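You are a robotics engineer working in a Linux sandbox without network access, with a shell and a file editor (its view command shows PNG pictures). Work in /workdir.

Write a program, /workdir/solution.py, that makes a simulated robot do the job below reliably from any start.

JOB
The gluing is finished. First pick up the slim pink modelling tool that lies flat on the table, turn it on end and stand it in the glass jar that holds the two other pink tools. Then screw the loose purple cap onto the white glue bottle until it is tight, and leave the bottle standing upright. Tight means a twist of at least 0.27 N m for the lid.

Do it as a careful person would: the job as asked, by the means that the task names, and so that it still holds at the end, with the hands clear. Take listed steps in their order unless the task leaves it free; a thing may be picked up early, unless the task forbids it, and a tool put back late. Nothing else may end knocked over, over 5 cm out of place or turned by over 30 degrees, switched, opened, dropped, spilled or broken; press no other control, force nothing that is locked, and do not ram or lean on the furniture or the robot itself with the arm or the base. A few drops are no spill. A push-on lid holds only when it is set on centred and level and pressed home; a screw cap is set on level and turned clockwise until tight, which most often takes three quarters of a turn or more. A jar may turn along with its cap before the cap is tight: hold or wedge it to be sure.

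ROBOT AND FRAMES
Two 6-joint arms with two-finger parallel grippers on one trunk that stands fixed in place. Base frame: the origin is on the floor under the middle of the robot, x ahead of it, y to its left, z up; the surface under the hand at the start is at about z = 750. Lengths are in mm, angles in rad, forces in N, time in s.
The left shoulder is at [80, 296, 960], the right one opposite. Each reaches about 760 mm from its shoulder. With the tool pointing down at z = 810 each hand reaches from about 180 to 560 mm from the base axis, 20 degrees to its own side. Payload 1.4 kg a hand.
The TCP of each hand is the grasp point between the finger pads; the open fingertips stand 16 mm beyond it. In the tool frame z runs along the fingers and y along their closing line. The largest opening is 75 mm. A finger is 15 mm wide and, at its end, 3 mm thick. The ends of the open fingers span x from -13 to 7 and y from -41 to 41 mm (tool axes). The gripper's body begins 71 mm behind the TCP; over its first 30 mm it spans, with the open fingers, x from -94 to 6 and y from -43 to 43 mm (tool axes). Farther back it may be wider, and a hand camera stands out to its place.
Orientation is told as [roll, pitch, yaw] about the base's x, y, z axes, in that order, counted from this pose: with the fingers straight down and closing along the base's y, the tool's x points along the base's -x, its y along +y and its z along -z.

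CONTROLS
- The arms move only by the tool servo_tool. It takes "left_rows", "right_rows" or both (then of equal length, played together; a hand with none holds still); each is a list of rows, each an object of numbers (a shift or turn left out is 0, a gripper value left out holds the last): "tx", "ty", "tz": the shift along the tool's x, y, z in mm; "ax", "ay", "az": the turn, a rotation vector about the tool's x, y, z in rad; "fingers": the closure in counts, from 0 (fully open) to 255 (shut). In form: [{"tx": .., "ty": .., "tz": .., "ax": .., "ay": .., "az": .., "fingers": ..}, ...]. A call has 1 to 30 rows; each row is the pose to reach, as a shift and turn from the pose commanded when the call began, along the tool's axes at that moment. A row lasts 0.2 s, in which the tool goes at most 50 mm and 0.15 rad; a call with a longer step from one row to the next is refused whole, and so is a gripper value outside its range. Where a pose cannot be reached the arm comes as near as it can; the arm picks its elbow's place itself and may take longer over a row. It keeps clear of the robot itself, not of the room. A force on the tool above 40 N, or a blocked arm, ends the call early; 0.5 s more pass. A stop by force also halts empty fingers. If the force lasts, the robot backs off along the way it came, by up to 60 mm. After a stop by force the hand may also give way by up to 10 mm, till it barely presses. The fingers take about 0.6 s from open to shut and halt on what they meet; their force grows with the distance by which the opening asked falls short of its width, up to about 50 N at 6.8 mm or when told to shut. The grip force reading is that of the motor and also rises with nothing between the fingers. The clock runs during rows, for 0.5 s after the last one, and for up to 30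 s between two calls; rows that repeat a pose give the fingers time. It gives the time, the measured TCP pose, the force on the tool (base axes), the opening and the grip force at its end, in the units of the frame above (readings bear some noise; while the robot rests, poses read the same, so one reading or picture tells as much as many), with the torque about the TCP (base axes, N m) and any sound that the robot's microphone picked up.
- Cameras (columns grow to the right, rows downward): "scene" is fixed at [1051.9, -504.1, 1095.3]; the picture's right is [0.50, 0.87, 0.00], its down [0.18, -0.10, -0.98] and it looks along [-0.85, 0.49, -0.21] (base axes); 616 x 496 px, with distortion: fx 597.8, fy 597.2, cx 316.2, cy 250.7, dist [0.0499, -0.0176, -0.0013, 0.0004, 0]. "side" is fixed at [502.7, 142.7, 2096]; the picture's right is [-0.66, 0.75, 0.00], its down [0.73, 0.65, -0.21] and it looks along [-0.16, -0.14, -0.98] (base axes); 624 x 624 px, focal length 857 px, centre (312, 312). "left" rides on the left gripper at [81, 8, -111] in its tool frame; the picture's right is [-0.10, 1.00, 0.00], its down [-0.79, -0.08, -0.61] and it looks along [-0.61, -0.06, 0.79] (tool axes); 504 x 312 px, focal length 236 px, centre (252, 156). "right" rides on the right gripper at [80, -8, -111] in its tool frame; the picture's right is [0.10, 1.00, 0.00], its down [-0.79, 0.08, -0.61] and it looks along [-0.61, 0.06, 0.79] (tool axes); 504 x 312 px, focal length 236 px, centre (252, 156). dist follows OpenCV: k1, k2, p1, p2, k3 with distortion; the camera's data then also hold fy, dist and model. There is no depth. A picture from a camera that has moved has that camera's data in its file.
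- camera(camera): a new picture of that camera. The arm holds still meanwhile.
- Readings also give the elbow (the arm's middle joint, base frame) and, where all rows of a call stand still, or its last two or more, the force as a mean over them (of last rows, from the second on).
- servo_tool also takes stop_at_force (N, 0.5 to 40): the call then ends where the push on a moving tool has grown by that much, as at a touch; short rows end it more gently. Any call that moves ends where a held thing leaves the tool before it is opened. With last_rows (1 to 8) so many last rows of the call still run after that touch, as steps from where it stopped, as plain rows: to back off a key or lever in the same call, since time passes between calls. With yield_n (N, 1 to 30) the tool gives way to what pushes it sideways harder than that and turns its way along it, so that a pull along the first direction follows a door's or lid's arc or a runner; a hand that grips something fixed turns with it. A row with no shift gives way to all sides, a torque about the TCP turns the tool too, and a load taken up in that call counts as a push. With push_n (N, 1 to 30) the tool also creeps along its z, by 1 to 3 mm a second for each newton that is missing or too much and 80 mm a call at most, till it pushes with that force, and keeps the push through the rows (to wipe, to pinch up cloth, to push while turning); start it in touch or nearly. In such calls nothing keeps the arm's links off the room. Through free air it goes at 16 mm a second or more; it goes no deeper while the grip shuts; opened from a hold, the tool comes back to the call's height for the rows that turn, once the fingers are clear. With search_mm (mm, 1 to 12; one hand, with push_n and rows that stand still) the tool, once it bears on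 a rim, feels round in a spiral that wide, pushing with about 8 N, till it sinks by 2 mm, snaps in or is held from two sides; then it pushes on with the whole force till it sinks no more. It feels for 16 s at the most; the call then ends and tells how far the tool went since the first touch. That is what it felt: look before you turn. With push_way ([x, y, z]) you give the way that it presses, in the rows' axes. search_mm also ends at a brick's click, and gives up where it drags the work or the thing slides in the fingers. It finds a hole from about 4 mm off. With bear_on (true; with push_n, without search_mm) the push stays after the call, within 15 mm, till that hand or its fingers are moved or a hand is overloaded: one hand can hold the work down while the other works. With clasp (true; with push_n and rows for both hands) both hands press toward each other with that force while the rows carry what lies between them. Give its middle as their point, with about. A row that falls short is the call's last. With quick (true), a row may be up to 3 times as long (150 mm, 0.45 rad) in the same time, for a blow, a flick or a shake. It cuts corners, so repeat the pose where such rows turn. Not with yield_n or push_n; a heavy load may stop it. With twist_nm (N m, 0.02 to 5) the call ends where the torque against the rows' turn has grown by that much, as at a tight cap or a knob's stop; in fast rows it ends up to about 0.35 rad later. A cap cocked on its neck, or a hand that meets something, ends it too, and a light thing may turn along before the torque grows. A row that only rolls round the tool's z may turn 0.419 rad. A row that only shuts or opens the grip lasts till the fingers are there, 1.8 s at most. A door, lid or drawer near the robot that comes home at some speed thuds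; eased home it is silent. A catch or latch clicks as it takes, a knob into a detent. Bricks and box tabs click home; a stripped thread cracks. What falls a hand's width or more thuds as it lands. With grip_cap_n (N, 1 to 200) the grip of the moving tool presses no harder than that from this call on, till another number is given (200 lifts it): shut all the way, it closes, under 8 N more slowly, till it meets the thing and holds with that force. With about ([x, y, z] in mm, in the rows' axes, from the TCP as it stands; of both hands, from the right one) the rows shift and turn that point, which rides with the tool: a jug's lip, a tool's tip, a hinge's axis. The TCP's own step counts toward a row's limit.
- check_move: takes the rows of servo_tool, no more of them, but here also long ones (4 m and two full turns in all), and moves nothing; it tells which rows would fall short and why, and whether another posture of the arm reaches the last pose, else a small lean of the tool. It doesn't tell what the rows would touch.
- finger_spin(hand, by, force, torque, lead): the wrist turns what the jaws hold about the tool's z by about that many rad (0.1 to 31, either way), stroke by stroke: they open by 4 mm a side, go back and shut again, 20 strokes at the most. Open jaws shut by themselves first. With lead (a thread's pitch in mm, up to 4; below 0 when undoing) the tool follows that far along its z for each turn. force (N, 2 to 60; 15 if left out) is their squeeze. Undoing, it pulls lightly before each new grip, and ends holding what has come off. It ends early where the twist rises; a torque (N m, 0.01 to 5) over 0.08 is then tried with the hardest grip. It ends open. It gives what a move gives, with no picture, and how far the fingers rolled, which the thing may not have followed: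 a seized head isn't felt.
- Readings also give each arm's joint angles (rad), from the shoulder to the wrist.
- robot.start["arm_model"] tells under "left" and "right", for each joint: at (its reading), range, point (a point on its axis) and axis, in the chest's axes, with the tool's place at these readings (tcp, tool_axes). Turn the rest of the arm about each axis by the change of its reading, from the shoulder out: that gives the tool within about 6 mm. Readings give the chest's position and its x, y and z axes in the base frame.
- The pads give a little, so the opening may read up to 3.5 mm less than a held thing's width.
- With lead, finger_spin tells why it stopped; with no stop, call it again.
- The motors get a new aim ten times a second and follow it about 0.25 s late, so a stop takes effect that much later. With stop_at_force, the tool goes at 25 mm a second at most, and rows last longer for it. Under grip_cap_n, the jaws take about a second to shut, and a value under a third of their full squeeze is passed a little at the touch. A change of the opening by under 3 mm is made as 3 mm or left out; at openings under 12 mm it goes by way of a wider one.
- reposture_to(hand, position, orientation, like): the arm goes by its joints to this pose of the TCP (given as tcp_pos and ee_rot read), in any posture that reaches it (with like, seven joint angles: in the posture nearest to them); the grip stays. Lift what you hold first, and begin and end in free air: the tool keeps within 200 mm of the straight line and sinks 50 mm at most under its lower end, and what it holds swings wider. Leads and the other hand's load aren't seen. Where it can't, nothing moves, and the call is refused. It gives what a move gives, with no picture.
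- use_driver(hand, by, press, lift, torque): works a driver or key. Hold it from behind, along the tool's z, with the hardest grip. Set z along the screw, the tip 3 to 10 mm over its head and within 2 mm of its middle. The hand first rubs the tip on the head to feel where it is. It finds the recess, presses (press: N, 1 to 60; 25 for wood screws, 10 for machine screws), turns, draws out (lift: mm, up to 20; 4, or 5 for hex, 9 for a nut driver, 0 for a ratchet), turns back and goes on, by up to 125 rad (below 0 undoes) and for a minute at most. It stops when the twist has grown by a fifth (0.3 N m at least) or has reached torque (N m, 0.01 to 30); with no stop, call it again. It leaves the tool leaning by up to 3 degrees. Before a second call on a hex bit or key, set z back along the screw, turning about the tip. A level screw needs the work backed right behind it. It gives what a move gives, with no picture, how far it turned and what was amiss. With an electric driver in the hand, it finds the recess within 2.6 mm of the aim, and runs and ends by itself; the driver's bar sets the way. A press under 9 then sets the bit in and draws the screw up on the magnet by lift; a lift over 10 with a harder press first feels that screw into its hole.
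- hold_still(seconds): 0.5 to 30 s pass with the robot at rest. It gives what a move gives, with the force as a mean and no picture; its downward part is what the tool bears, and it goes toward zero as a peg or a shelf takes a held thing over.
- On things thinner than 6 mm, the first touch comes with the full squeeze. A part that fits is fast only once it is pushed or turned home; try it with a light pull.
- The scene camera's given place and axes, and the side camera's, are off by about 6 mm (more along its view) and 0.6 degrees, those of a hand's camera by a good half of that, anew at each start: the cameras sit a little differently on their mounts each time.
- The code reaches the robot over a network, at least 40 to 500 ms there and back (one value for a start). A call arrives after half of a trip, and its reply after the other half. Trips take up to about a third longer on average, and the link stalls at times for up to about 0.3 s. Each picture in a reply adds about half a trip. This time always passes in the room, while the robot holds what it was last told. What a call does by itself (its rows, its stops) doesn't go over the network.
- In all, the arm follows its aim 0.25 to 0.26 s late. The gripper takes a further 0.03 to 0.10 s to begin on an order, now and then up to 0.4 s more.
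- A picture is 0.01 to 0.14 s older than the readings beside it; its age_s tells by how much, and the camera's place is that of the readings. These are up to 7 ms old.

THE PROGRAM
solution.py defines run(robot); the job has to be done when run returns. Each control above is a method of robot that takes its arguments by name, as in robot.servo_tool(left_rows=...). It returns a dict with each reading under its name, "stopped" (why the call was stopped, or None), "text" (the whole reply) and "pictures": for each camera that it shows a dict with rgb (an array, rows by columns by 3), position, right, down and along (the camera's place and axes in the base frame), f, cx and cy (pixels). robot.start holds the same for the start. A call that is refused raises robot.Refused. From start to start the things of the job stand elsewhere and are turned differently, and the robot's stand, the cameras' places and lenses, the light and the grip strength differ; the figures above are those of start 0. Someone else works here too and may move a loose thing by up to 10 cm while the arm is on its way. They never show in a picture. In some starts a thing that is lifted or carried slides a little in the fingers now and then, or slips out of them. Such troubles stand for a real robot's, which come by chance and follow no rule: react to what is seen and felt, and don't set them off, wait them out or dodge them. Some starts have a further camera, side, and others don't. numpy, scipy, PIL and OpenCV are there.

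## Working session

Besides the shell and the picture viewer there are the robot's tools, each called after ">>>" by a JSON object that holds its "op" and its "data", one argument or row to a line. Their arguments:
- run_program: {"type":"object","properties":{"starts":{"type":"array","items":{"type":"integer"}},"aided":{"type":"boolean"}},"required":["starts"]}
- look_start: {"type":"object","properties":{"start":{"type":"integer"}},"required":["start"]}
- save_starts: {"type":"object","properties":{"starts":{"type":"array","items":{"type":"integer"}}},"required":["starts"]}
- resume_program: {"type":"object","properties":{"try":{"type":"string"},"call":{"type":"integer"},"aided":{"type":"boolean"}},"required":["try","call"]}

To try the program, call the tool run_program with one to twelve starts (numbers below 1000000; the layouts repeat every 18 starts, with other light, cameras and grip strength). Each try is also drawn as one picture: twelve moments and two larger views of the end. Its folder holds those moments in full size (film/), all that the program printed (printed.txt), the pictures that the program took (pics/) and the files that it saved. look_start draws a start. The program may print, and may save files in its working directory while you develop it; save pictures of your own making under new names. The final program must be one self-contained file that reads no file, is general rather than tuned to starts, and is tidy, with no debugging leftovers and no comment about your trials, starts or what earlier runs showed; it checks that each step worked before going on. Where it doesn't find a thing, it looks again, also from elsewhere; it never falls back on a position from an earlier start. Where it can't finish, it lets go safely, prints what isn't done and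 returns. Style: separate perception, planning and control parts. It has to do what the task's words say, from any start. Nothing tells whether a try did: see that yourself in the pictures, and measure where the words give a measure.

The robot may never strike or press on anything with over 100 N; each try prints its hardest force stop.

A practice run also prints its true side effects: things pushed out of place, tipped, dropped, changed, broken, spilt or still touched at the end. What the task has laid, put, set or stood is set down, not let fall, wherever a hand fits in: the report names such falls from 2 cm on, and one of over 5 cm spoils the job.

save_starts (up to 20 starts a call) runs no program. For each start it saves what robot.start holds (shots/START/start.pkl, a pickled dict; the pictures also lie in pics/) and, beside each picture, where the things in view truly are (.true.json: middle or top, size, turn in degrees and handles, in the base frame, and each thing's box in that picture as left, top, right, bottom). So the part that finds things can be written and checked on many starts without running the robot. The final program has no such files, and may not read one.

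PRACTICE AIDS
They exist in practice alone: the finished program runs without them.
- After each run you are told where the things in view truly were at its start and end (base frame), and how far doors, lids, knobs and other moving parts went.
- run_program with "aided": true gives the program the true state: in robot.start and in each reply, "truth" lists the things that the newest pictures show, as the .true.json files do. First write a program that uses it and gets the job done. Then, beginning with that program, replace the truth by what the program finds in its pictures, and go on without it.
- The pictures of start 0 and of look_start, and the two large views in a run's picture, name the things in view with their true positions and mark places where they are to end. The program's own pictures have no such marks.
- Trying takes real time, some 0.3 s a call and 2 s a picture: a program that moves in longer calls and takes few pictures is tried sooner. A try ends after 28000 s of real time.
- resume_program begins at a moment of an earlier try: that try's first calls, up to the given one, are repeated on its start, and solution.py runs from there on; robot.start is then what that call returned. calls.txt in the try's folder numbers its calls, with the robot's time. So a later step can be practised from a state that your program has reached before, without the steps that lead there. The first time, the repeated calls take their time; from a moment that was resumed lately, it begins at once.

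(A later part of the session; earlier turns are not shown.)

>>> {"op": "run_program", "data": {
  "starts": [0,1,5,10,15,24],
  "aided": true
}}

```text
start 0: the program ran to its end; ended at 62 s after 40 calls; force stops 0; side effects: none; picture: runs/006_start0/film.png
truly, at the start (base frame, mm): spoon modelling tool middle [501.0, -53.0, 754.0], turned 78.0 degrees; tool jar top [540.0, 61.0, 756.0], turned 111.0 degrees; glue bottle middle [460.0, 236.0, 826.0], turned 96.0 degrees; paint brush middle [341.0, 194.0, 837.0], turned 90.0 degrees; paint brush middle [334.0, 150.0, 838.0], turned 91.0 degrees; paint brush middle [376.0, 165.0, 837.0], turned 90.0 degrees; brush cup middle [350.0, 170.0, 795.0], turned 90.0 degrees; banding wheel plate middle [385.0, 335.0, 800.0], turned to -0.0 degrees (shut 0.0, open 360.0); banding wheel middle [385.0, 335.0, 770.0], turned 90.0 degrees; clear plastic bag middle [402.0, -232.0, 770.0]; white clay ball middle [397.0, -256.0, 772.0]; lid middle [420.0, 110.0, 759.0], turned 90.0 degrees; lid middle [545.0, -210.0, 969.0], turned 130.0 degrees; blue paint pot lid middle [522.0, 312.0, 779.0], turned 90.0 degrees; yellow paint pot lid middle [535.0, 200.0, 779.0], turned 90.0 degrees; blue paint pot middle [522.0, 312.0, 765.0], turned 90.0 degrees
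truly, at the end (base frame, mm): spoon modelling tool middle [501.0, -53.0, 754.0], turned 78.0 degrees; tool jar top [540.0, 61.0, 756.0], turned 111.0 degrees; glue bottle middle [460.0, 236.0, 826.0], turned 96.0 degrees; banding wheel plate middle [385.0, 335.0, 800.0], turned to -0.0 degrees (shut 0.0, open 360.0); paint brush middle [341.0, 194.0, 837.0], turned 90.0 degrees; lid middle [545.0, -210.0, 969.0], turned 130.0 degrees; resin lamp middle [405.0, 560.0, 795.0], turned 90.0 degrees; clear plastic bag middle [402.0, -232.0, 770.0]; banding wheel middle [385.0, 335.0, 770.0], turned 90.0 degrees; white clay ball middle [397.0, -256.0, 772.0]; paint brush middle [376.0, 165.0, 837.0], turned 90.0 degrees; paint brush middle [334.0, 150.0, 838.0], turned 91.0 degrees; brush cup middle [350.0, 170.0, 795.0], turned 90.0 degrees; water bottle middle [545.0, -210.0, 862.0], turned 130.0 degrees; blue paint pot lid middle [522.0, 312.0, 779.0], turned 90.0 degrees; green paint pot lid middle [551.0, 381.0, 779.0], turned 90.0 degrees
truly, parts that move: banding wheel plate turns from 0 (shut) to 360 (open) degrees: -0 at the start, -0 to -0 on the way, -0 at the end; resin lamp drawer slides from 0 (shut) to 100 (open) mm: 0 at the start, 0 to 0 on the way, 0 at the end; pink booklet cover turns from 0 (shut) to 178 (open) degrees: -0 at the start, -0 to -0 on the way, -0 at the end
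/workdir/runs/006_start0 True

start 1: the program ran to its end; ended at 63 s after 40 calls; force stops 0; side effects: none; picture: runs/006_start1/film.png
truly, at the start (base frame, mm): spoon modelling tool middle [451.0, -53.0, 754.0], turned 78.0 degrees; tool jar top [490.0, 61.0, 756.0], turned 111.0 degrees; glue bottle middle [392.0, 178.0, 826.0], turned 93.0 degrees; white clay ball middle [347.0, -256.0, 772.0]; water bottle middle [495.0, -210.0, 862.0], turned 130.0 degrees; clear plastic bag middle [352.0, -232.0, 770.0]; lid middle [495.0, -210.0, 969.0], turned 130.0 degrees; paint brush middle [291.0, 194.0, 837.0], turned 90.0 degrees; paint brush middle [284.0, 150.0, 838.0], turned 91.0 degrees; paint brush middle [326.0, 165.0, 837.0], turned 90.0 degrees; brush cup middle [300.0, 170.0, 795.0], turned 90.0 degrees; pink booklet cover middle [280.0, -139.0, 753.0], turned to -0.0 degrees (shut 0.0, open 178.0); pink booklet middle [280.0, -138.0, 751.0], turned -74.0 degrees; sunflower bead middle [388.0, -94.0, 757.0], turned 114.0 degrees; torn brown paper middle [331.0, -84.0, 750.0], its own corners [[419.0, -107.0, 751.0], [399.0, -23.0, 750.0], [243.0, -60.0, 750.0], [264.0, -145.0, 750.0]], 100% lying open; candle glass middle [530.0, -98.0, 780.0], turned 90.0 degrees
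truly, at the end (base frame, mm): spoon modelling tool middle [451.0, -53.0, 754.0], turned 78.0 degrees; tool jar top [490.0, 61.0, 756.0], turned 111.0 degrees; glue bottle middle [392.0, 178.0, 826.0], turned 93.0 degrees; banding wheel plate middle [335.0, 335.0, 800.0], turned to -0.0 degrees (shut 0.0, open 360.0); lid middle [495.0, -210.0, 969.0], turned 130.0 degrees; paint brush middle [291.0, 194.0, 837.0], turned 90.0 degrees; resin lamp middle [355.0, 560.0, 795.0], turned 90.0 degrees; banding wheel middle [335.0, 335.0, 770.0], turned 90.0 degrees; resin lamp button middle [390.0, 610.0, 843.0], slid to -0.0 (shut 0.0, open 2.0); clear plastic bag middle [352.0, -232.0, 770.0]; paint brush middle [326.0, 165.0, 837.0], turned 90.0 degrees; white clay ball middle [347.0, -256.0, 772.0]; paint brush middle [284.0, 150.0, 838.0], turned 91.0 degrees; resin pot lid middle [478.0, 441.0, 779.0], turned 90.0 degrees; water bottle middle [495.0, -210.0, 862.0], turned 130.0 degrees; blue paint pot lid middle [472.0, 312.0, 779.0], turned 90.0 degrees
truly, parts that move: pink booklet cover turns from 0 (shut) to 178 (open) degrees: -0 at the start, -0 to -0 on the way, -0 at the end; banding wheel plate turns from 0 (shut) to 360 (open) degrees: -0 at the start, -0 to -0 on the way, -0 at the end; resin lamp button slides from 0 (shut) to 2 (open) mm: -0 at the start, -0 to -0 on the way, -0 at the end
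/workdir/runs/006_start1 True

start 5: the program ran to its end; ended at 66 s after 40 calls; force stops 0; side effects: none; picture: runs/006_start5/film.png
truly, at the start (base frame, mm): spoon modelling tool middle [551.0, -103.0, 754.0], turned 78.0 degrees; tool jar top [590.0, 11.0, 756.0], turned 111.0 degrees; glue bottle middle [492.0, 168.0, 826.0], turned 6.0 degrees; paint brush middle [391.0, 144.0, 837.0], turned 90.0 degrees; paint brush middle [384.0, 101.0, 838.0], turned 91.0 degrees; paint brush middle [425.0, 116.0, 837.0], turned 90.0 degrees; brush cup middle [400.0, 120.0, 795.0], turned 90.0 degrees; banding wheel plate middle [435.0, 285.0, 800.0], turned to -0.0 degrees (shut 0.0, open 360.0); clear plastic bag middle [452.0, -282.0, 770.0]; banding wheel middle [435.0, 285.0, 770.0], turned 90.0 degrees; white clay ball middle [447.0, -306.0, 772.0]; lid middle [470.0, 60.0, 759.0], turned 90.0 degrees; toothpick middle [345.0, -35.0, 751.0], turned 88.0 degrees; lid middle [595.0, -260.0, 969.0], turned 130.0 degrees; magenta clay pendant middle [381.0, -55.0, 755.0], turned 108.0 degrees; pink booklet cover middle [380.0, -189.0, 753.0], turned to -0.0 degrees (shut 0.0, open 178.0)
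truly, at the end (base frame, mm): spoon modelling tool middle [551.0, -103.0, 754.0], turned 78.0 degrees; tool jar top [590.0, 11.0, 756.0], turned 111.0 degrees; glue bottle middle [492.0, 168.0, 826.0], turned 6.0 degrees; resin lamp middle [455.0, 510.0, 795.0], turned 90.0 degrees; banding wheel plate middle [435.0, 285.0, 800.0], turned to -0.0 degrees (shut 0.0, open 360.0); clear plastic bag middle [452.0, -282.0, 770.0]; lid middle [595.0, -260.0, 969.0], turned 130.0 degrees; white clay ball middle [447.0, -306.0, 772.0]; paint brush middle [391.0, 144.0, 837.0], turned 90.0 degrees; banding wheel middle [435.0, 285.0, 770.0], turned 90.0 degrees; resin lamp drawer middle [492.0, 510.0, 774.0], slid to 0.0 (shut 0.0, open 100.0); paint brush middle [384.0, 101.0, 838.0], turned 91.0 degrees; paint brush middle [425.0, 116.0, 837.0], turned 90.0 degrees; pink booklet cover middle [380.0, -189.0, 753.0], turned to -0.0 degrees (shut 0.0, open 178.0); pink booklet middle [380.0, -188.0, 751.0], turned -74.0 degrees; water bottle middle [595.0, -260.0, 862.0], turned 130.0 degrees
truly, parts that move: banding wheel plate turns from 0 (shut) to 360 (open) degrees: -0 at the start, -0 to -0 on the way, -0 at the end; pink booklet cover turns from 0 (shut) to 178 (open) degrees: -0 at the start, -0 to -0 on the way, -0 at the end; resin lamp drawer slides from 0 (shut) to 100 (open) mm: 0 at the start, 0 to 0 on the way, 0 at the end; resin lamp button slides from 0 (shut) to 2 (open) mm: -0 at the start, -0 to -0 on the way, -0 at the end
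/workdir/runs/006_start5 True

start 10: the program ran to its end; ended at 68 s after 40 calls; force stops 0; side effects: none; picture: runs/006_start10/film.png
truly, at the start (base frame, mm): spoon modelling tool middle [551.0, -53.0, 754.0], turned 78.0 degrees; tool jar top [590.0, 61.0, 756.0], turned 111.0 degrees; glue bottle middle [509.0, 195.0, 826.0], turned -123.0 degrees; paint brush middle [384.0, 150.0, 838.0], turned 91.0 degrees; paint brush middle [391.0, 194.0, 837.0], turned 90.0 degrees; paint brush middle [426.0, 165.0, 837.0], turned 90.0 degrees; brush cup middle [400.0, 170.0, 795.0], turned 90.0 degrees; banding wheel plate middle [435.0, 335.0, 800.0], turned to -0.0 degrees (shut 0.0, open 360.0); toothpick middle [345.0, 15.0, 751.0], turned 88.0 degrees; lid middle [470.0, 110.0, 759.0], turned 90.0 degrees; clear plastic bag middle [452.0, -232.0, 770.0]; magenta clay pendant middle [381.0, -5.0, 755.0], turned 108.0 degrees; white clay ball middle [447.0, -256.0, 772.0]; banding wheel middle [435.0, 335.0, 770.0], turned 90.0 degrees; pendant cord end middle [358.0, -31.0, 751.0]; pendant cord middle [370.0, -48.0, 751.0]
truly, at the end (base frame, mm): spoon modelling tool middle [551.0, -53.0, 754.0], turned 78.0 degrees; tool jar top [590.0, 61.0, 756.0], turned 111.0 degrees; glue bottle middle [509.0, 195.0, 826.0], turned -123.0 degrees; banding wheel plate middle [435.0, 335.0, 800.0], turned to -0.0 degrees (shut 0.0, open 360.0); paint brush middle [391.0, 194.0, 837.0], turned 90.0 degrees; banding wheel middle [435.0, 335.0, 770.0], turned 90.0 degrees; resin lamp middle [455.0, 560.0, 795.0], turned 90.0 degrees; paint brush middle [384.0, 150.0, 838.0], turned 91.0 degrees; paint brush middle [426.0, 165.0, 837.0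], turned 90.0 degrees; clear plastic bag middle [452.0, -232.0, 770.0]; lid middle [595.0, -210.0, 969.0], turned 130.0 degrees; white clay ball middle [447.0, -256.0, 772.0]; brush cup middle [400.0, 170.0, 795.0], turned 90.0 degrees; blue paint pot lid middle [572.0, 312.0, 779.0], turned 90.0 degrees; ink pad lid middle [452.0, -625.0, 764.0], turned to -0.0 degrees (shut 0.0, open 175.0); water bottle middle [595.0, -210.0, 862.0], turned 130.0 degrees
truly, parts that move: banding wheel plate turns from 0 (shut) to 360 (open) degrees: -0 at the start, -0 to -0 on the way, -0 at the end; resin lamp drawer slides from 0 (shut) to 100 (open) mm: 0 at the start, 0 to 0 on the way, 0 at the end; ink pad lid turns from 0 (shut) to 175 (open) degrees: -0 at the start, -0 to -0 on the way, -0 at the end; pink booklet cover turns from 0 (shut) to 178 (open) degrees: -0 at the start, -0 to -0 on the way, -0 at the end
/workdir/runs/006_start10 True

start 15: the program ran to its end; ended at 61 s after 40 calls; force stops 0; side effects: none; picture: runs/006_start15/film.png
truly, at the start (base frame, mm): spoon modelling tool middle [501.0, -153.0, 754.0], turned 78.0 degrees; tool jar top [540.0, -39.0, 756.0], turned 111.0 degrees; glue bottle middle [462.0, 91.0, 826.0], turned -135.0 degrees; paint brush middle [334.0, 51.0, 838.0], turned 91.0 degrees; paint brush middle [341.0, 94.0, 837.0], turned 90.0 degrees; paint brush middle [376.0, 66.0, 837.0], turned 90.0 degrees; brush cup middle [350.0, 70.0, 795.0], turned 90.0 degrees; clear plastic bag middle [402.0, -332.0, 770.0]; banding wheel plate middle [385.0, 235.0, 800.0], turned to -0.0 degrees (shut 0.0, open 360.0); white clay ball middle [397.0, -356.0, 772.0]; lid middle [420.0, 10.0, 759.0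], turned 90.0 degrees; toothpick middle [295.0, -85.0, 751.0], turned 88.0 degrees; banding wheel middle [385.0, 235.0, 770.0], turned 90.0 degrees; lid middle [545.0, -310.0, 969.0], turned 130.0 degrees; magenta clay pendant middle [331.0, -105.0, 755.0], turned 108.0 degrees; pendant cord end middle [308.0, -131.0, 751.0]
truly, at the end (base frame, mm): spoon modelling tool middle [501.0, -153.0, 754.0], turned 78.0 degrees; tool jar top [540.0, -39.0, 756.0], turned 111.0 degrees; glue bottle middle [462.0, 91.0, 826.0], turned -135.0 degrees; lid middle [545.0, -310.0, 969.0], turned 130.0 degrees; resin lamp middle [405.0, 460.0, 795.0], turned 90.0 degrees; clear plastic bag middle [402.0, -332.0, 770.0]; white clay ball middle [397.0, -356.0, 772.0]; banding wheel plate middle [385.0, 235.0, 800.0], turned to -0.0 degrees (shut 0.0, open 360.0); resin lamp drawer middle [442.0, 460.0, 774.0], slid to 0.0 (shut 0.0, open 100.0); water bottle middle [545.0, -310.0, 862.0], turned 130.0 degrees; pink booklet cover middle [330.0, -239.0, 753.0], turned to -0.0 degrees (shut 0.0, open 178.0); pink booklet middle [330.0, -238.0, 751.0], turned -74.0 degrees; banding wheel middle [385.0, 235.0, 770.0], turned 90.0 degrees; resin pot lid middle [528.0, 341.0, 779.0], turned 90.0 degrees; paint brush middle [341.0, 94.0, 837.0], turned 90.0 degrees; resin pot middle [528.0, 341.0, 765.0], turned 90.0 degrees
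truly, parts that move: banding wheel plate turns from 0 (shut) to 360 (open) degrees: -0 at the start, -0 to -0 on the way, -0 at the end; resin lamp drawer slides from 0 (shut) to 100 (open) mm: 0 at the start, 0 to 0 on the way, 0 at the end; pink booklet cover turns from 0 (shut) to 178 (open) degrees: -0 at the start, -0 to -0 on the way, -0 at the end; resin lamp button slides from 0 (shut) to 2 (open) mm: -0 at the start, -0 to -0 on the way, -0 at the end
/workdir/runs/006_start15 True

start 24: the program ran to its end; ended at 61 s after 40 calls; force stops 0; side effects: none; picture: runs/006_start24/film.png
truly, at the start (base frame, mm): spoon modelling tool middle [501.0, -53.0, 754.0], turned 78.0 degrees; tool jar top [540.0, 61.0, 756.0], turned 111.0 degrees; glue bottle middle [444.0, 202.0, 826.0], turned 167.0 degrees; paint brush middle [341.0, 194.0, 837.0], turned 90.0 degrees; paint brush middle [334.0, 150.0, 838.0], turned 91.0 degrees; paint brush middle [376.0, 165.0, 837.0], turned 90.0 degrees; brush cup middle [350.0, 170.0, 795.0], turned 90.0 degrees; banding wheel plate middle [385.0, 335.0, 800.0], turned to -0.0 degrees (shut 0.0, open 360.0); banding wheel middle [385.0, 335.0, 770.0], turned 90.0 degrees; lid middle [420.0, 110.0, 759.0], turned 90.0 degrees; clear plastic bag middle [402.0, -232.0, 770.0]; white clay ball middle [397.0, -256.0, 772.0]; yellow paint pot lid middle [535.0, 200.0, 779.0], turned 90.0 degrees; blue paint pot lid middle [522.0, 312.0, 779.0], turned 90.0 degrees; lid middle [545.0, -210.0, 969.0], turned 130.0 degrees; ball modelling tool middle [537.0, 66.0, 825.0], turned 116.0 degrees
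truly, at the end (base frame, mm): spoon modelling tool middle [501.0, -53.0, 754.0], turned 78.0 degrees; tool jar top [540.0, 61.0, 756.0], turned 111.0 degrees; glue bottle middle [444.0, 202.0, 826.0], turned 167.0 degrees; banding wheel plate middle [385.0, 335.0, 800.0], turned to -0.0 degrees (shut 0.0, open 360.0); paint brush middle [341.0, 194.0, 837.0], turned 90.0 degrees; lid middle [545.0, -210.0, 969.0], turned 130.0 degrees; resin lamp middle [405.0, 560.0, 795.0], turned 90.0 degrees; banding wheel middle [385.0, 335.0, 770.0], turned 90.0 degrees; paint brush middle [376.0, 165.0, 837.0], turned 90.0 degrees; clear plastic bag middle [402.0, -232.0, 770.0]; paint brush middle [334.0, 150.0, 838.0], turned 91.0 degrees; white clay ball middle [397.0, -256.0, 772.0]; brush cup middle [350.0, 170.0, 795.0], turned 90.0 degrees; resin lamp drawer middle [442.0, 560.0, 774.0], slid to 0.0 (shut 0.0, open 100.0); blue paint pot lid middle [522.0, 312.0, 779.0], turned 90.0 degrees; water bottle middle [545.0, -210.0, 862.0], turned 130.0 degrees
truly, parts that move: banding wheel plate turns from 0 (shut) to 360 (open) degrees: -0 at the start, -0 to -0 on the way, -0 at the end; resin lamp drawer slides from 0 (shut) to 100 (open) mm: 0 at the start, 0 to 0 on the way, 0 at the end; pink booklet cover turns from 0 (shut) to 178 (open) degrees: -0 at the start, -0 to -0 on the way, -0 at the end
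/workdir/runs/006_start24 True
```

```bash
cd /workdir && cat build.sh && for f in src/*.py; do echo "#### $f"; cat $f; done
```

```text
#!/bin/bash
cd /workdir; python3 - "$@" <<'P'
import glob,sys
parts=[open(f).read().strip('\n') for f in sorted(glob.glob('src/*.py'))]
open('sol.py','w').write('\n\n\n'.join(parts)+'\n')
P
#### src/00_head.py
"""Stand the modelling tool in the glass jar, then screw the cap onto the glue bottle."""

import cv2
import numpy as np
from scipy import ndimage
from scipy.optimize import least_squares
from scipy.spatial.distance import cdist
from scipy.spatial.transform import Rotation

TABLE_Z = 750.0
CELL = 4.0
MAP_X = np.arange(200.0, 780.0, CELL)
MAP_Y = np.arange(-520.0, 460.0, CELL)
#### src/10_geometry.py
# ---------------------------------------------------------------------------
# Geometry and kinematics
# ---------------------------------------------------------------------------

UP = np.array([0.0, 0.0, 1.0])
POINTING_DOWN = np.diag([-1.0, 1.0, -1.0])
JOINTS = [0, 1, 3, 4, 5, 6]          # the readings that belong to real joints


def unit(v):
    return v / np.linalg.norm(v, axis=-1, keepdims=True)


def heading(angle):
    return np.array([np.cos(angle), np.sin(angle), 0.0])


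def azimuth(v):
    return np.arctan2(v[1], v[0])


def wrap(angle):
    return (angle + np.pi) % (2 * np.pi) - np.pi


def turn(rotvec):
    return cv2.Rodrigues(np.asarray(rotvec, float))[0]


def rotvec(matrix):
    return Rotation.from_matrix(matrix).as_rotvec()


def at_height(point, z):
    return np.array([point[0], point[1], z], float)


def apart(a, b):
    """Distance in plan view."""
    return float(np.hypot(a[0] - b[0], a[1] - b[1]))


def hand_axes(yaw, pitch=0.0, roll=0.0):
    """Hand axes with the body toward `yaw`; pitch swings the fingers that way."""
    return turn(yaw * UP) @ turn([0, -pitch, 0]) @ turn([roll, 0, 0]) @ POINTING_DOWN


def ring(centre, radius, count=48):
    a = np.arange(count) * 2 * np.pi / count
    return centre + radius * np.stack([np.cos(a), np.sin(a), 0 * a], 1)


class Pose:
    """A position and a set of axes."""

    def __init__(self, p, R):
        self.p, self.R = np.array(p, float), np.array(R, float)

    def world(self, local):
        return self.p + np.asarray(local, float) @ self.R.T

    def local(self, world):
        return (np.asarray(world, float) - self.p) @ self.R

    def shifted(self, offset):
        return Pose(self.p + offset, self.R)

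    def turned(self, vector, about):
        R = turn(vector)
        return Pose(about + R @ (self.p - about), R @ self.R)

    def toward(self, other, share):
        return Pose(self.p + share * (other.p - self.p),
                    turn(share * rotvec(other.R @ self.R.T)) @ self.R)

    @staticmethod
    def placing(local, world, R):
        """The pose with axes R that has its point `local` at `world`."""
        return Pose(world - R @ np.asarray(local, float), R)


class Chain:
    """The nominal joint chain of one arm, with closed-form inverse kinematics."""

    def __init__(self, model, chest):
        self.q0 = np.array(model["at"])[JOINTS]
        self.limits = np.array(model["range"])[JOINTS]
        self.points = np.array(model["point"])[JOINTS] + chest
        self.axes = unit(np.array(model["axis"])[JOINTS])
        self.home = Pose(np.array(model["tcp"]) + chest,
                         Rotation.from_matrix(np.array(model["tool_axes"]).T).as_matrix())
        self.base = self.points[0]
        gap = self.points[5] - self.points[4]
        self.wrist = self.home.local(self.points[4] + self.axes[4] * (gap @ self.axes[4]))
        self.out = np.cross(self.axes[1], UP)
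        upper, fore = self.points[2] - self.points[1], self.points[3] - self.points[2]
        self.lengths = np.linalg.norm([upper, fore, self.home.world(self.wrist) - self.points[3]], axis=1)
        self.signs = np.sign([self.axes[0, 2], 1, 1, 1, self.axes[4] @ self.out,
                              self.axes[5] @ self.home.R[:, 2]])
        self.angles0 = self._angles(self.home)[0]

    def links(self, q):
        """Hand pose, joint points and joint axes."""
        R, t, points, axes = np.eye(3), np.zeros(3), [], []
        for point, axis, angle in zip(self.points, self.axes, q - self.q0):
            points.append(R @ point + t)
            axes.append(R @ axis)
            R = R @ turn(axis * angle)
            t = points[-1] - R @ point
        return Pose(R @ self.home.p + t, R @ self.home.R), np.array(points), np.array(axes)

    def forward(self, q):
        return self.links(q)[0]

    def _angles(self, pose):
        """Geometric joint angles for a pose, and the spare reach in mm."""
        upper, fore, drop = self.lengths
        wrist = pose.world(self.wrist) - self.base
        az = azimuth(wrist)
        out, side = heading(az), heading(az + np.pi / 2)
        z = pose.R[:, 2]
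        slope = np.arctan2(z @ out, z[2]) % (2 * np.pi)
        shoulder = self.points[1] - self.base
        r = wrist @ out - drop * np.sin(slope) - shoulder @ self.out
        h = wrist[2] - drop * np.cos(slope) - shoulder[2]
        span = np.hypot(r, h)
        bend = np.arccos(np.clip((span ** 2 - upper ** 2 - fore ** 2) / (2 * upper * fore), -1, 1))
        lift = np.arctan2(r, h) - np.arctan2(fore * np.sin(bend), upper + fore * np.cos(bend))
        motor = (UP * np.sin(slope) - out * np.cos(slope)) @ pose.R
        angles = [az, lift, bend, slope - lift - bend, np.arcsin(np.clip(z @ side, -1, 1)),
                  np.arctan2(motor[1], -motor[0])]
        return np.array(angles), upper + fore - span

    def inverse(self, pose):
        """Joint angles for a pose, or None beyond the arm's reach."""
        angles, spare = self._angles(pose)
        return self.q0 + self.signs * (angles - self.angles0) if spare > 0 else None


class Arm:
    """An arm with its calibration, which turns joint readings into true poses."""

    # joint offsets, base shift, camera shift, camera turn, sag of the shoulder, elbow and wrist
    MEAN = np.array([0, .008, 0, .03, 0, 0, 8, 0, 0, 0, 0, 0, 0, 0, 0, 0, 0, 0], float)
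    SPREAD = np.array([.012, .015, .015, .04, .03, .05, 8, 6, 5, 4, 4, 4, .006, .006, .006, .004, .004, .004])

    def __init__(self, name, start):
        self.name = name
        self.chain = Chain(start["arm_model"][name], np.array(start["chest position"]))
        self.params = self.MEAN.copy()
        self.camera = None

    def offsets(self, q, params):
        """True joint angles minus their readings."""
        slopes = np.cumsum(q[1:4] - self.chain.q0[1:4] + self.chain.angles0[1:4])
        levers = np.sin(slopes)
        return params[:6] + np.r_[0, params[15:18] * [levers[0], levers[1] - 1, levers[2]], 0, 0]

    def links(self, q, params=None):
        params = self.params if params is None else params
        pose, points, axes = self.chain.links(q + self.offsets(q, params))
        return pose.shifted(params[6:9]), points + params[6:9], axes

    def pose(self, q, params=None):
        return self.links(q, params)[0]

    def camera_pose(self, q, params=None):
        params = self.params if params is None else params
        hand = self.pose(q, params)
        return Pose(hand.world(self.camera.p + params[9:12]), hand.R @ turn(params[12:15]) @ self.camera.R)

    def solve(self, pose):
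        """Joint readings that give a true pose, or None."""
        q = self.chain.inverse(pose.shifted(-self.params[6:9]))
        return None if q is None else q - self.offsets(q, self.params)

    def slack(self, q):
        """Least distance to a joint's end in rad; a straight elbow counts as an end."""
        if q is None:
            return -1.0
        limits = self.chain.limits
        return float(min((q - limits[:, 0]).min(), (limits[:, 1] - q).min(), q[2] - 0.45))
#### src/20_views.py
# ---------------------------------------------------------------------------
# Perception: pictures from the hands, and calibration of the arms from them
# ---------------------------------------------------------------------------

class View:
    """A hand camera's picture, with the joint readings at which it was taken."""

    def __init__(self, picture, arm, q, gap):
        self.rgb = np.ascontiguousarray(picture["rgb"], np.uint8)
        self.f, self.centre = picture["f"], np.array([picture["cx"], picture["cy"]]) - 0.5
        self.arm, self.q, self.gap = arm, q, gap
        self.update()

    def update(self):
        """Take over the arm's present calibration."""
        self.hand, self.camera = self.arm.pose(self.q), self.arm.camera_pose(self.q)
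        self.free = self._unobstructed()

    def _unobstructed(self):
        mask = np.ones(self.rgb.shape[:2], np.uint8)
        finger = FINGER[:, :3] + [0, self.gap / 2, 0]
        body = [[x, y, z] for x in (-100, 8) for y in (-48, 48) for z in (-64, -90)]
        parts = [body] + [part * [1, side, 1] for side in (1, -1)
                          for part in (finger[finger[:, 2] > -30], finger[finger[:, 2] < -20])]
        for part in parts:
            outline = cv2.convexHull(np.round(self.project(self.hand.world(part))).astype(np.int32))
            cv2.fillConvexPoly(mask, outline, 0)
        return cv2.erode(mask, np.ones((9, 9), np.uint8))

    def project(self, points):
        local = self.camera.local(points)
        return self.centre + self.f * local[..., :2] / np.maximum(local[..., 2:], 1e-3)

    def directions(self, pixels):
        """Rays through pixels, in the camera's frame."""
        flat = (np.asarray(pixels, float) - self.centre) / self.f
        return np.concatenate([flat, np.ones_like(flat[..., :1])], -1)

    def rays(self, pixels):
        return unit(self.directions(pixels) @ self.camera.R.T)

    def on_level(self, pixels, z):
        rays = self.rays(pixels)
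        return self.camera.p + rays * (z - self.camera.p[2]) / np.minimum(rays[..., 2:], -1e-3)

    def sample(self, image, points):
        """Values of an image at base-frame points, and whether those are in view."""
        pixels = self.project(points).clip(-99, 9999).astype(np.float32)
        shape = pixels.shape[:-1]
        if pixels.ndim != 3:
            pixels = pixels.reshape(-1, shape[-1], 2)
        values = cv2.remap(image, pixels, None, cv2.INTER_LINEAR, borderMode=cv2.BORDER_REPLICATE)
        seen = cv2.remap(self.free, pixels, None, cv2.INTER_NEAREST) > 0
        return values.reshape(shape + image.shape[2:]), seen.reshape(shape)
#### src/30_space.py
# ---------------------------------------------------------------------------
# Planning: the shapes of the arms and the free space
# ---------------------------------------------------------------------------

def _beads(a, b, radius, step):
    """Spheres (x, y, z, r) strung from a to b."""
    a, b = np.array(a, float), np.array(b, float)
    share = np.linspace(0, 1, int(np.ceil(np.linalg.norm(b - a) / step)) + 1)[:, None]
    return np.c_[a + share * (b - a), np.full(len(share), radius)]


def _finger():
    """Outline of the finger on the +y side when shut."""
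    rows = []
    for z, back, thick in [(16, -10, 3), (6, -17, 4), (-5, -26, 7), (-15, -37, 10), (-25, -48, 14),
                           (-33, -59, 18), (-41, -72, 23), (-49, -100, 29), (-66, -100, 29)]:
        rows += [_beads([7, y, z], [back, y, z], 0, 12) for y in (0, thick)]
    return np.vstack(rows)


FINGER = _finger()
FINGERTIP = FINGER[:, 2] > -10
HAND_BODY = np.vstack([_beads([-84, y, -78], [-4, y, -78], 14, 16) for y in (-33, -11, 11, 33)]
                      + [_beads([-44, 0, -100], [-44, 0, -180], 30, 16), [[-82, 0, -102, 19]]])


def hand_spheres(arm, gap, tips=True):
    """The hand as spheres in its own frame."""
    finger = (FINGER if tips else FINGER[~FINGERTIP]) + [0, gap / 2, 0, 0]
    box = arm.camera.world([0, 0, -11])
    return np.vstack([finger, finger * [1, -1, 1, 1], HAND_BODY, [[*box, 19]],
                      _beads([-16, 0, -130], box, 6, 12)])


def arm_spheres(arm, q, hand):
    """The hand's spheres and the links above it, in the base frame."""
    pose, points, axes = arm.links(q)
    wrist = pose.world(arm.chain.wrist)
    motor = wrist + axes[4] * arm.chain.signs[4] * 52
    return np.vstack([np.c_[pose.world(hand[:, :3]), hand[:, 3]], [[*motor, 41]],
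                      _beads(points[3], motor, 36, 30), [[*points[3], 46]],
                      _beads(points[2], points[3], 38, 35)])


def sphere_gap(a, b):
    return float((cdist(a[:, :3], b[:, :3]) - a[:, 3:] - b[:, 3]).min())


class Space:
    """Distance to whatever stands on the table, from a map of heights."""

    def __init__(self, heights):
        levels = TABLE_Z + CELL * np.arange(76)
        solid = (levels <= heights[..., None]) & (heights[..., None] > TABLE_Z + CELL)
        self.field = ndimage.distance_transform_edt(~solid, sampling=CELL).astype(np.float32) - CELL / 2

    def clearance(self, spheres):
        cells = (spheres[:, :3] - [MAP_X[0], MAP_Y[0], TABLE_Z]) / CELL
        distance = ndimage.map_coordinates(self.field, cells.T, order=1, mode="constant", cval=200.0)
        return float((distance - spheres[:, 3]).min())
#### src/35_plans.py
# bearing from the arm's base toward the other side, radius, height, outward tilt, twist, finger gap
SURVEY = [(5, 320, 1020, 10, 0, 75), (10, 430, 1030, 18, 95, 75), (28, 470, 1030, 22, 70, 75),
          (30, 380, 1020, 12, 15, 75), (35, 360, 1070, 35, 0, 0), (42, 440, 1020, 18, -15, 0),
          (52, 470, 1030, 22, -65, 0), (56, 430, 1030, 15, -105, 0), (40, 540, 1060, 45, -105, 0)]
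PARKED = (-22, 260, 1070, 18, 0)


def posture(arm, bearing, radius, z, tilt, twist):
    """Joint angles for a hand pose told about the arm's own base, alike for both sides."""
    inward = -np.sign(arm.chain.base[1])
    az = inward * np.radians(bearing)
    R = hand_axes(az, np.radians(tilt)) @ turn([0, 0, -inward * np.radians(twist)])
    return arm.solve(Pose(at_height(arm.chain.base + radius * heading(az), z), R))
#### src/40_control.py
# ---------------------------------------------------------------------------
# Control
# ---------------------------------------------------------------------------

class Failure(Exception):
    """A step that could not be done."""


class Hand:
    """Moves one arm in true (calibrated) coordinates and takes its pictures."""

    def __init__(self, link, name):
        self.link, self.name = link, name
        self.arm = Arm(name, link.robot.start)
        self.command = self.read_pose()

    def read(self, key):
        return self.link.readings[f"{self.name}_{key}"]

    def read_pose(self):
        return Pose(self.read("tcp_pos"),
                    Rotation.from_euler("xyz", self.read("ee_rot")).as_matrix() @ POINTING_DOWN)

    def _joints(self, nominal):
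        q = self.arm.chain.inverse(nominal)
        return np.array(self.read("joint angles"))[JOINTS] if q is None else q

    @property
    def q(self):
        return self._joints(self.read_pose())

    @property
    def aim(self):
        """The joint angles last commanded."""
        return self._joints(self.command)

    @property
    def pose(self):
        return self.arm.pose(self.q)

    @property
    def gap(self):
        return self.read("finger_gap")

    def _send(self, poses, gap=None, **options):
        """Play nominal poses as rows; False if the call ended early."""
        for first in range(0, len(poses), 30):
            batch, rows = poses[first:first + 30], []
            for pose in batch:
                step = np.r_[self.command.local(pose.p), rotvec(self.command.R.T @ pose.R)]
                rows.append(dict(zip(("tx", "ty", "tz", "ax", "ay", "az"), map(float, step))))
                if gap is not None:
                    rows[-1]["fingers"] = float(np.clip(255 - 3.33 * gap, 0, 255) if gap < 75 else 0)
            reply = self.link.call("servo_tool", **{self.name + "_rows": rows}, **options)
            if reply["stopped"] or "out of reach" in reply["text"]:
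                self.command = self.read_pose()
                return False
            self.command = batch[-1]
        return True

    def follow(self, path, speed=130.0, rest=1, **options):
        """Go through joint angles, straight in joint space, at `speed` mm/s at the most."""
        chain, poses, last = self.arm.chain, [], self.aim
        for q in path:
            probe = [chain.forward(last + (q - last) * s) for s in np.linspace(0, 1, 7)]
            length = max(max(np.linalg.norm(b.p - a.p), 220 * np.linalg.norm(rotvec(a.R.T @ b.R)))
                         for a, b in zip(probe, probe[1:])) * 6
            count = max(1, int(np.ceil(length / (0.2 * speed))))
            poses += [chain.forward(last + (q - last) * i / count) for i in range(1, count + 1)]
            last = q
        return self._send(poses + poses[-1:] * rest, **options)

    def set_gap(self, gap, rows=4, **options):
        self._send([self.command] * rows, gap=gap, **options)

    def look(self):
        picture = self.link.robot.camera(camera=self.name)["pictures"][self.name]
        seen = Pose(picture["position"], Rotation.from_matrix(
            np.array([picture["right"], picture["down"], picture["along"]]).T).as_matrix())
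        if self.arm.camera is None:
            hand = self.read_pose()
            self.arm.camera = Pose(hand.local(seen.p), hand.R.T @ seen.R)
        R = seen.R @ self.arm.camera.R.T
        return View(picture, self.arm, self._joints(Pose.placing(self.arm.camera.p, seen.p, R)), self.gap)


class Link:
    """The robot, with its latest readings."""

    def __init__(self, robot):
        self.robot, self.readings = robot, dict(robot.start)

    def call(self, control, **arguments):
        reply = getattr(self.robot, control)(**arguments)
        self.readings.update(reply)
        return reply
```

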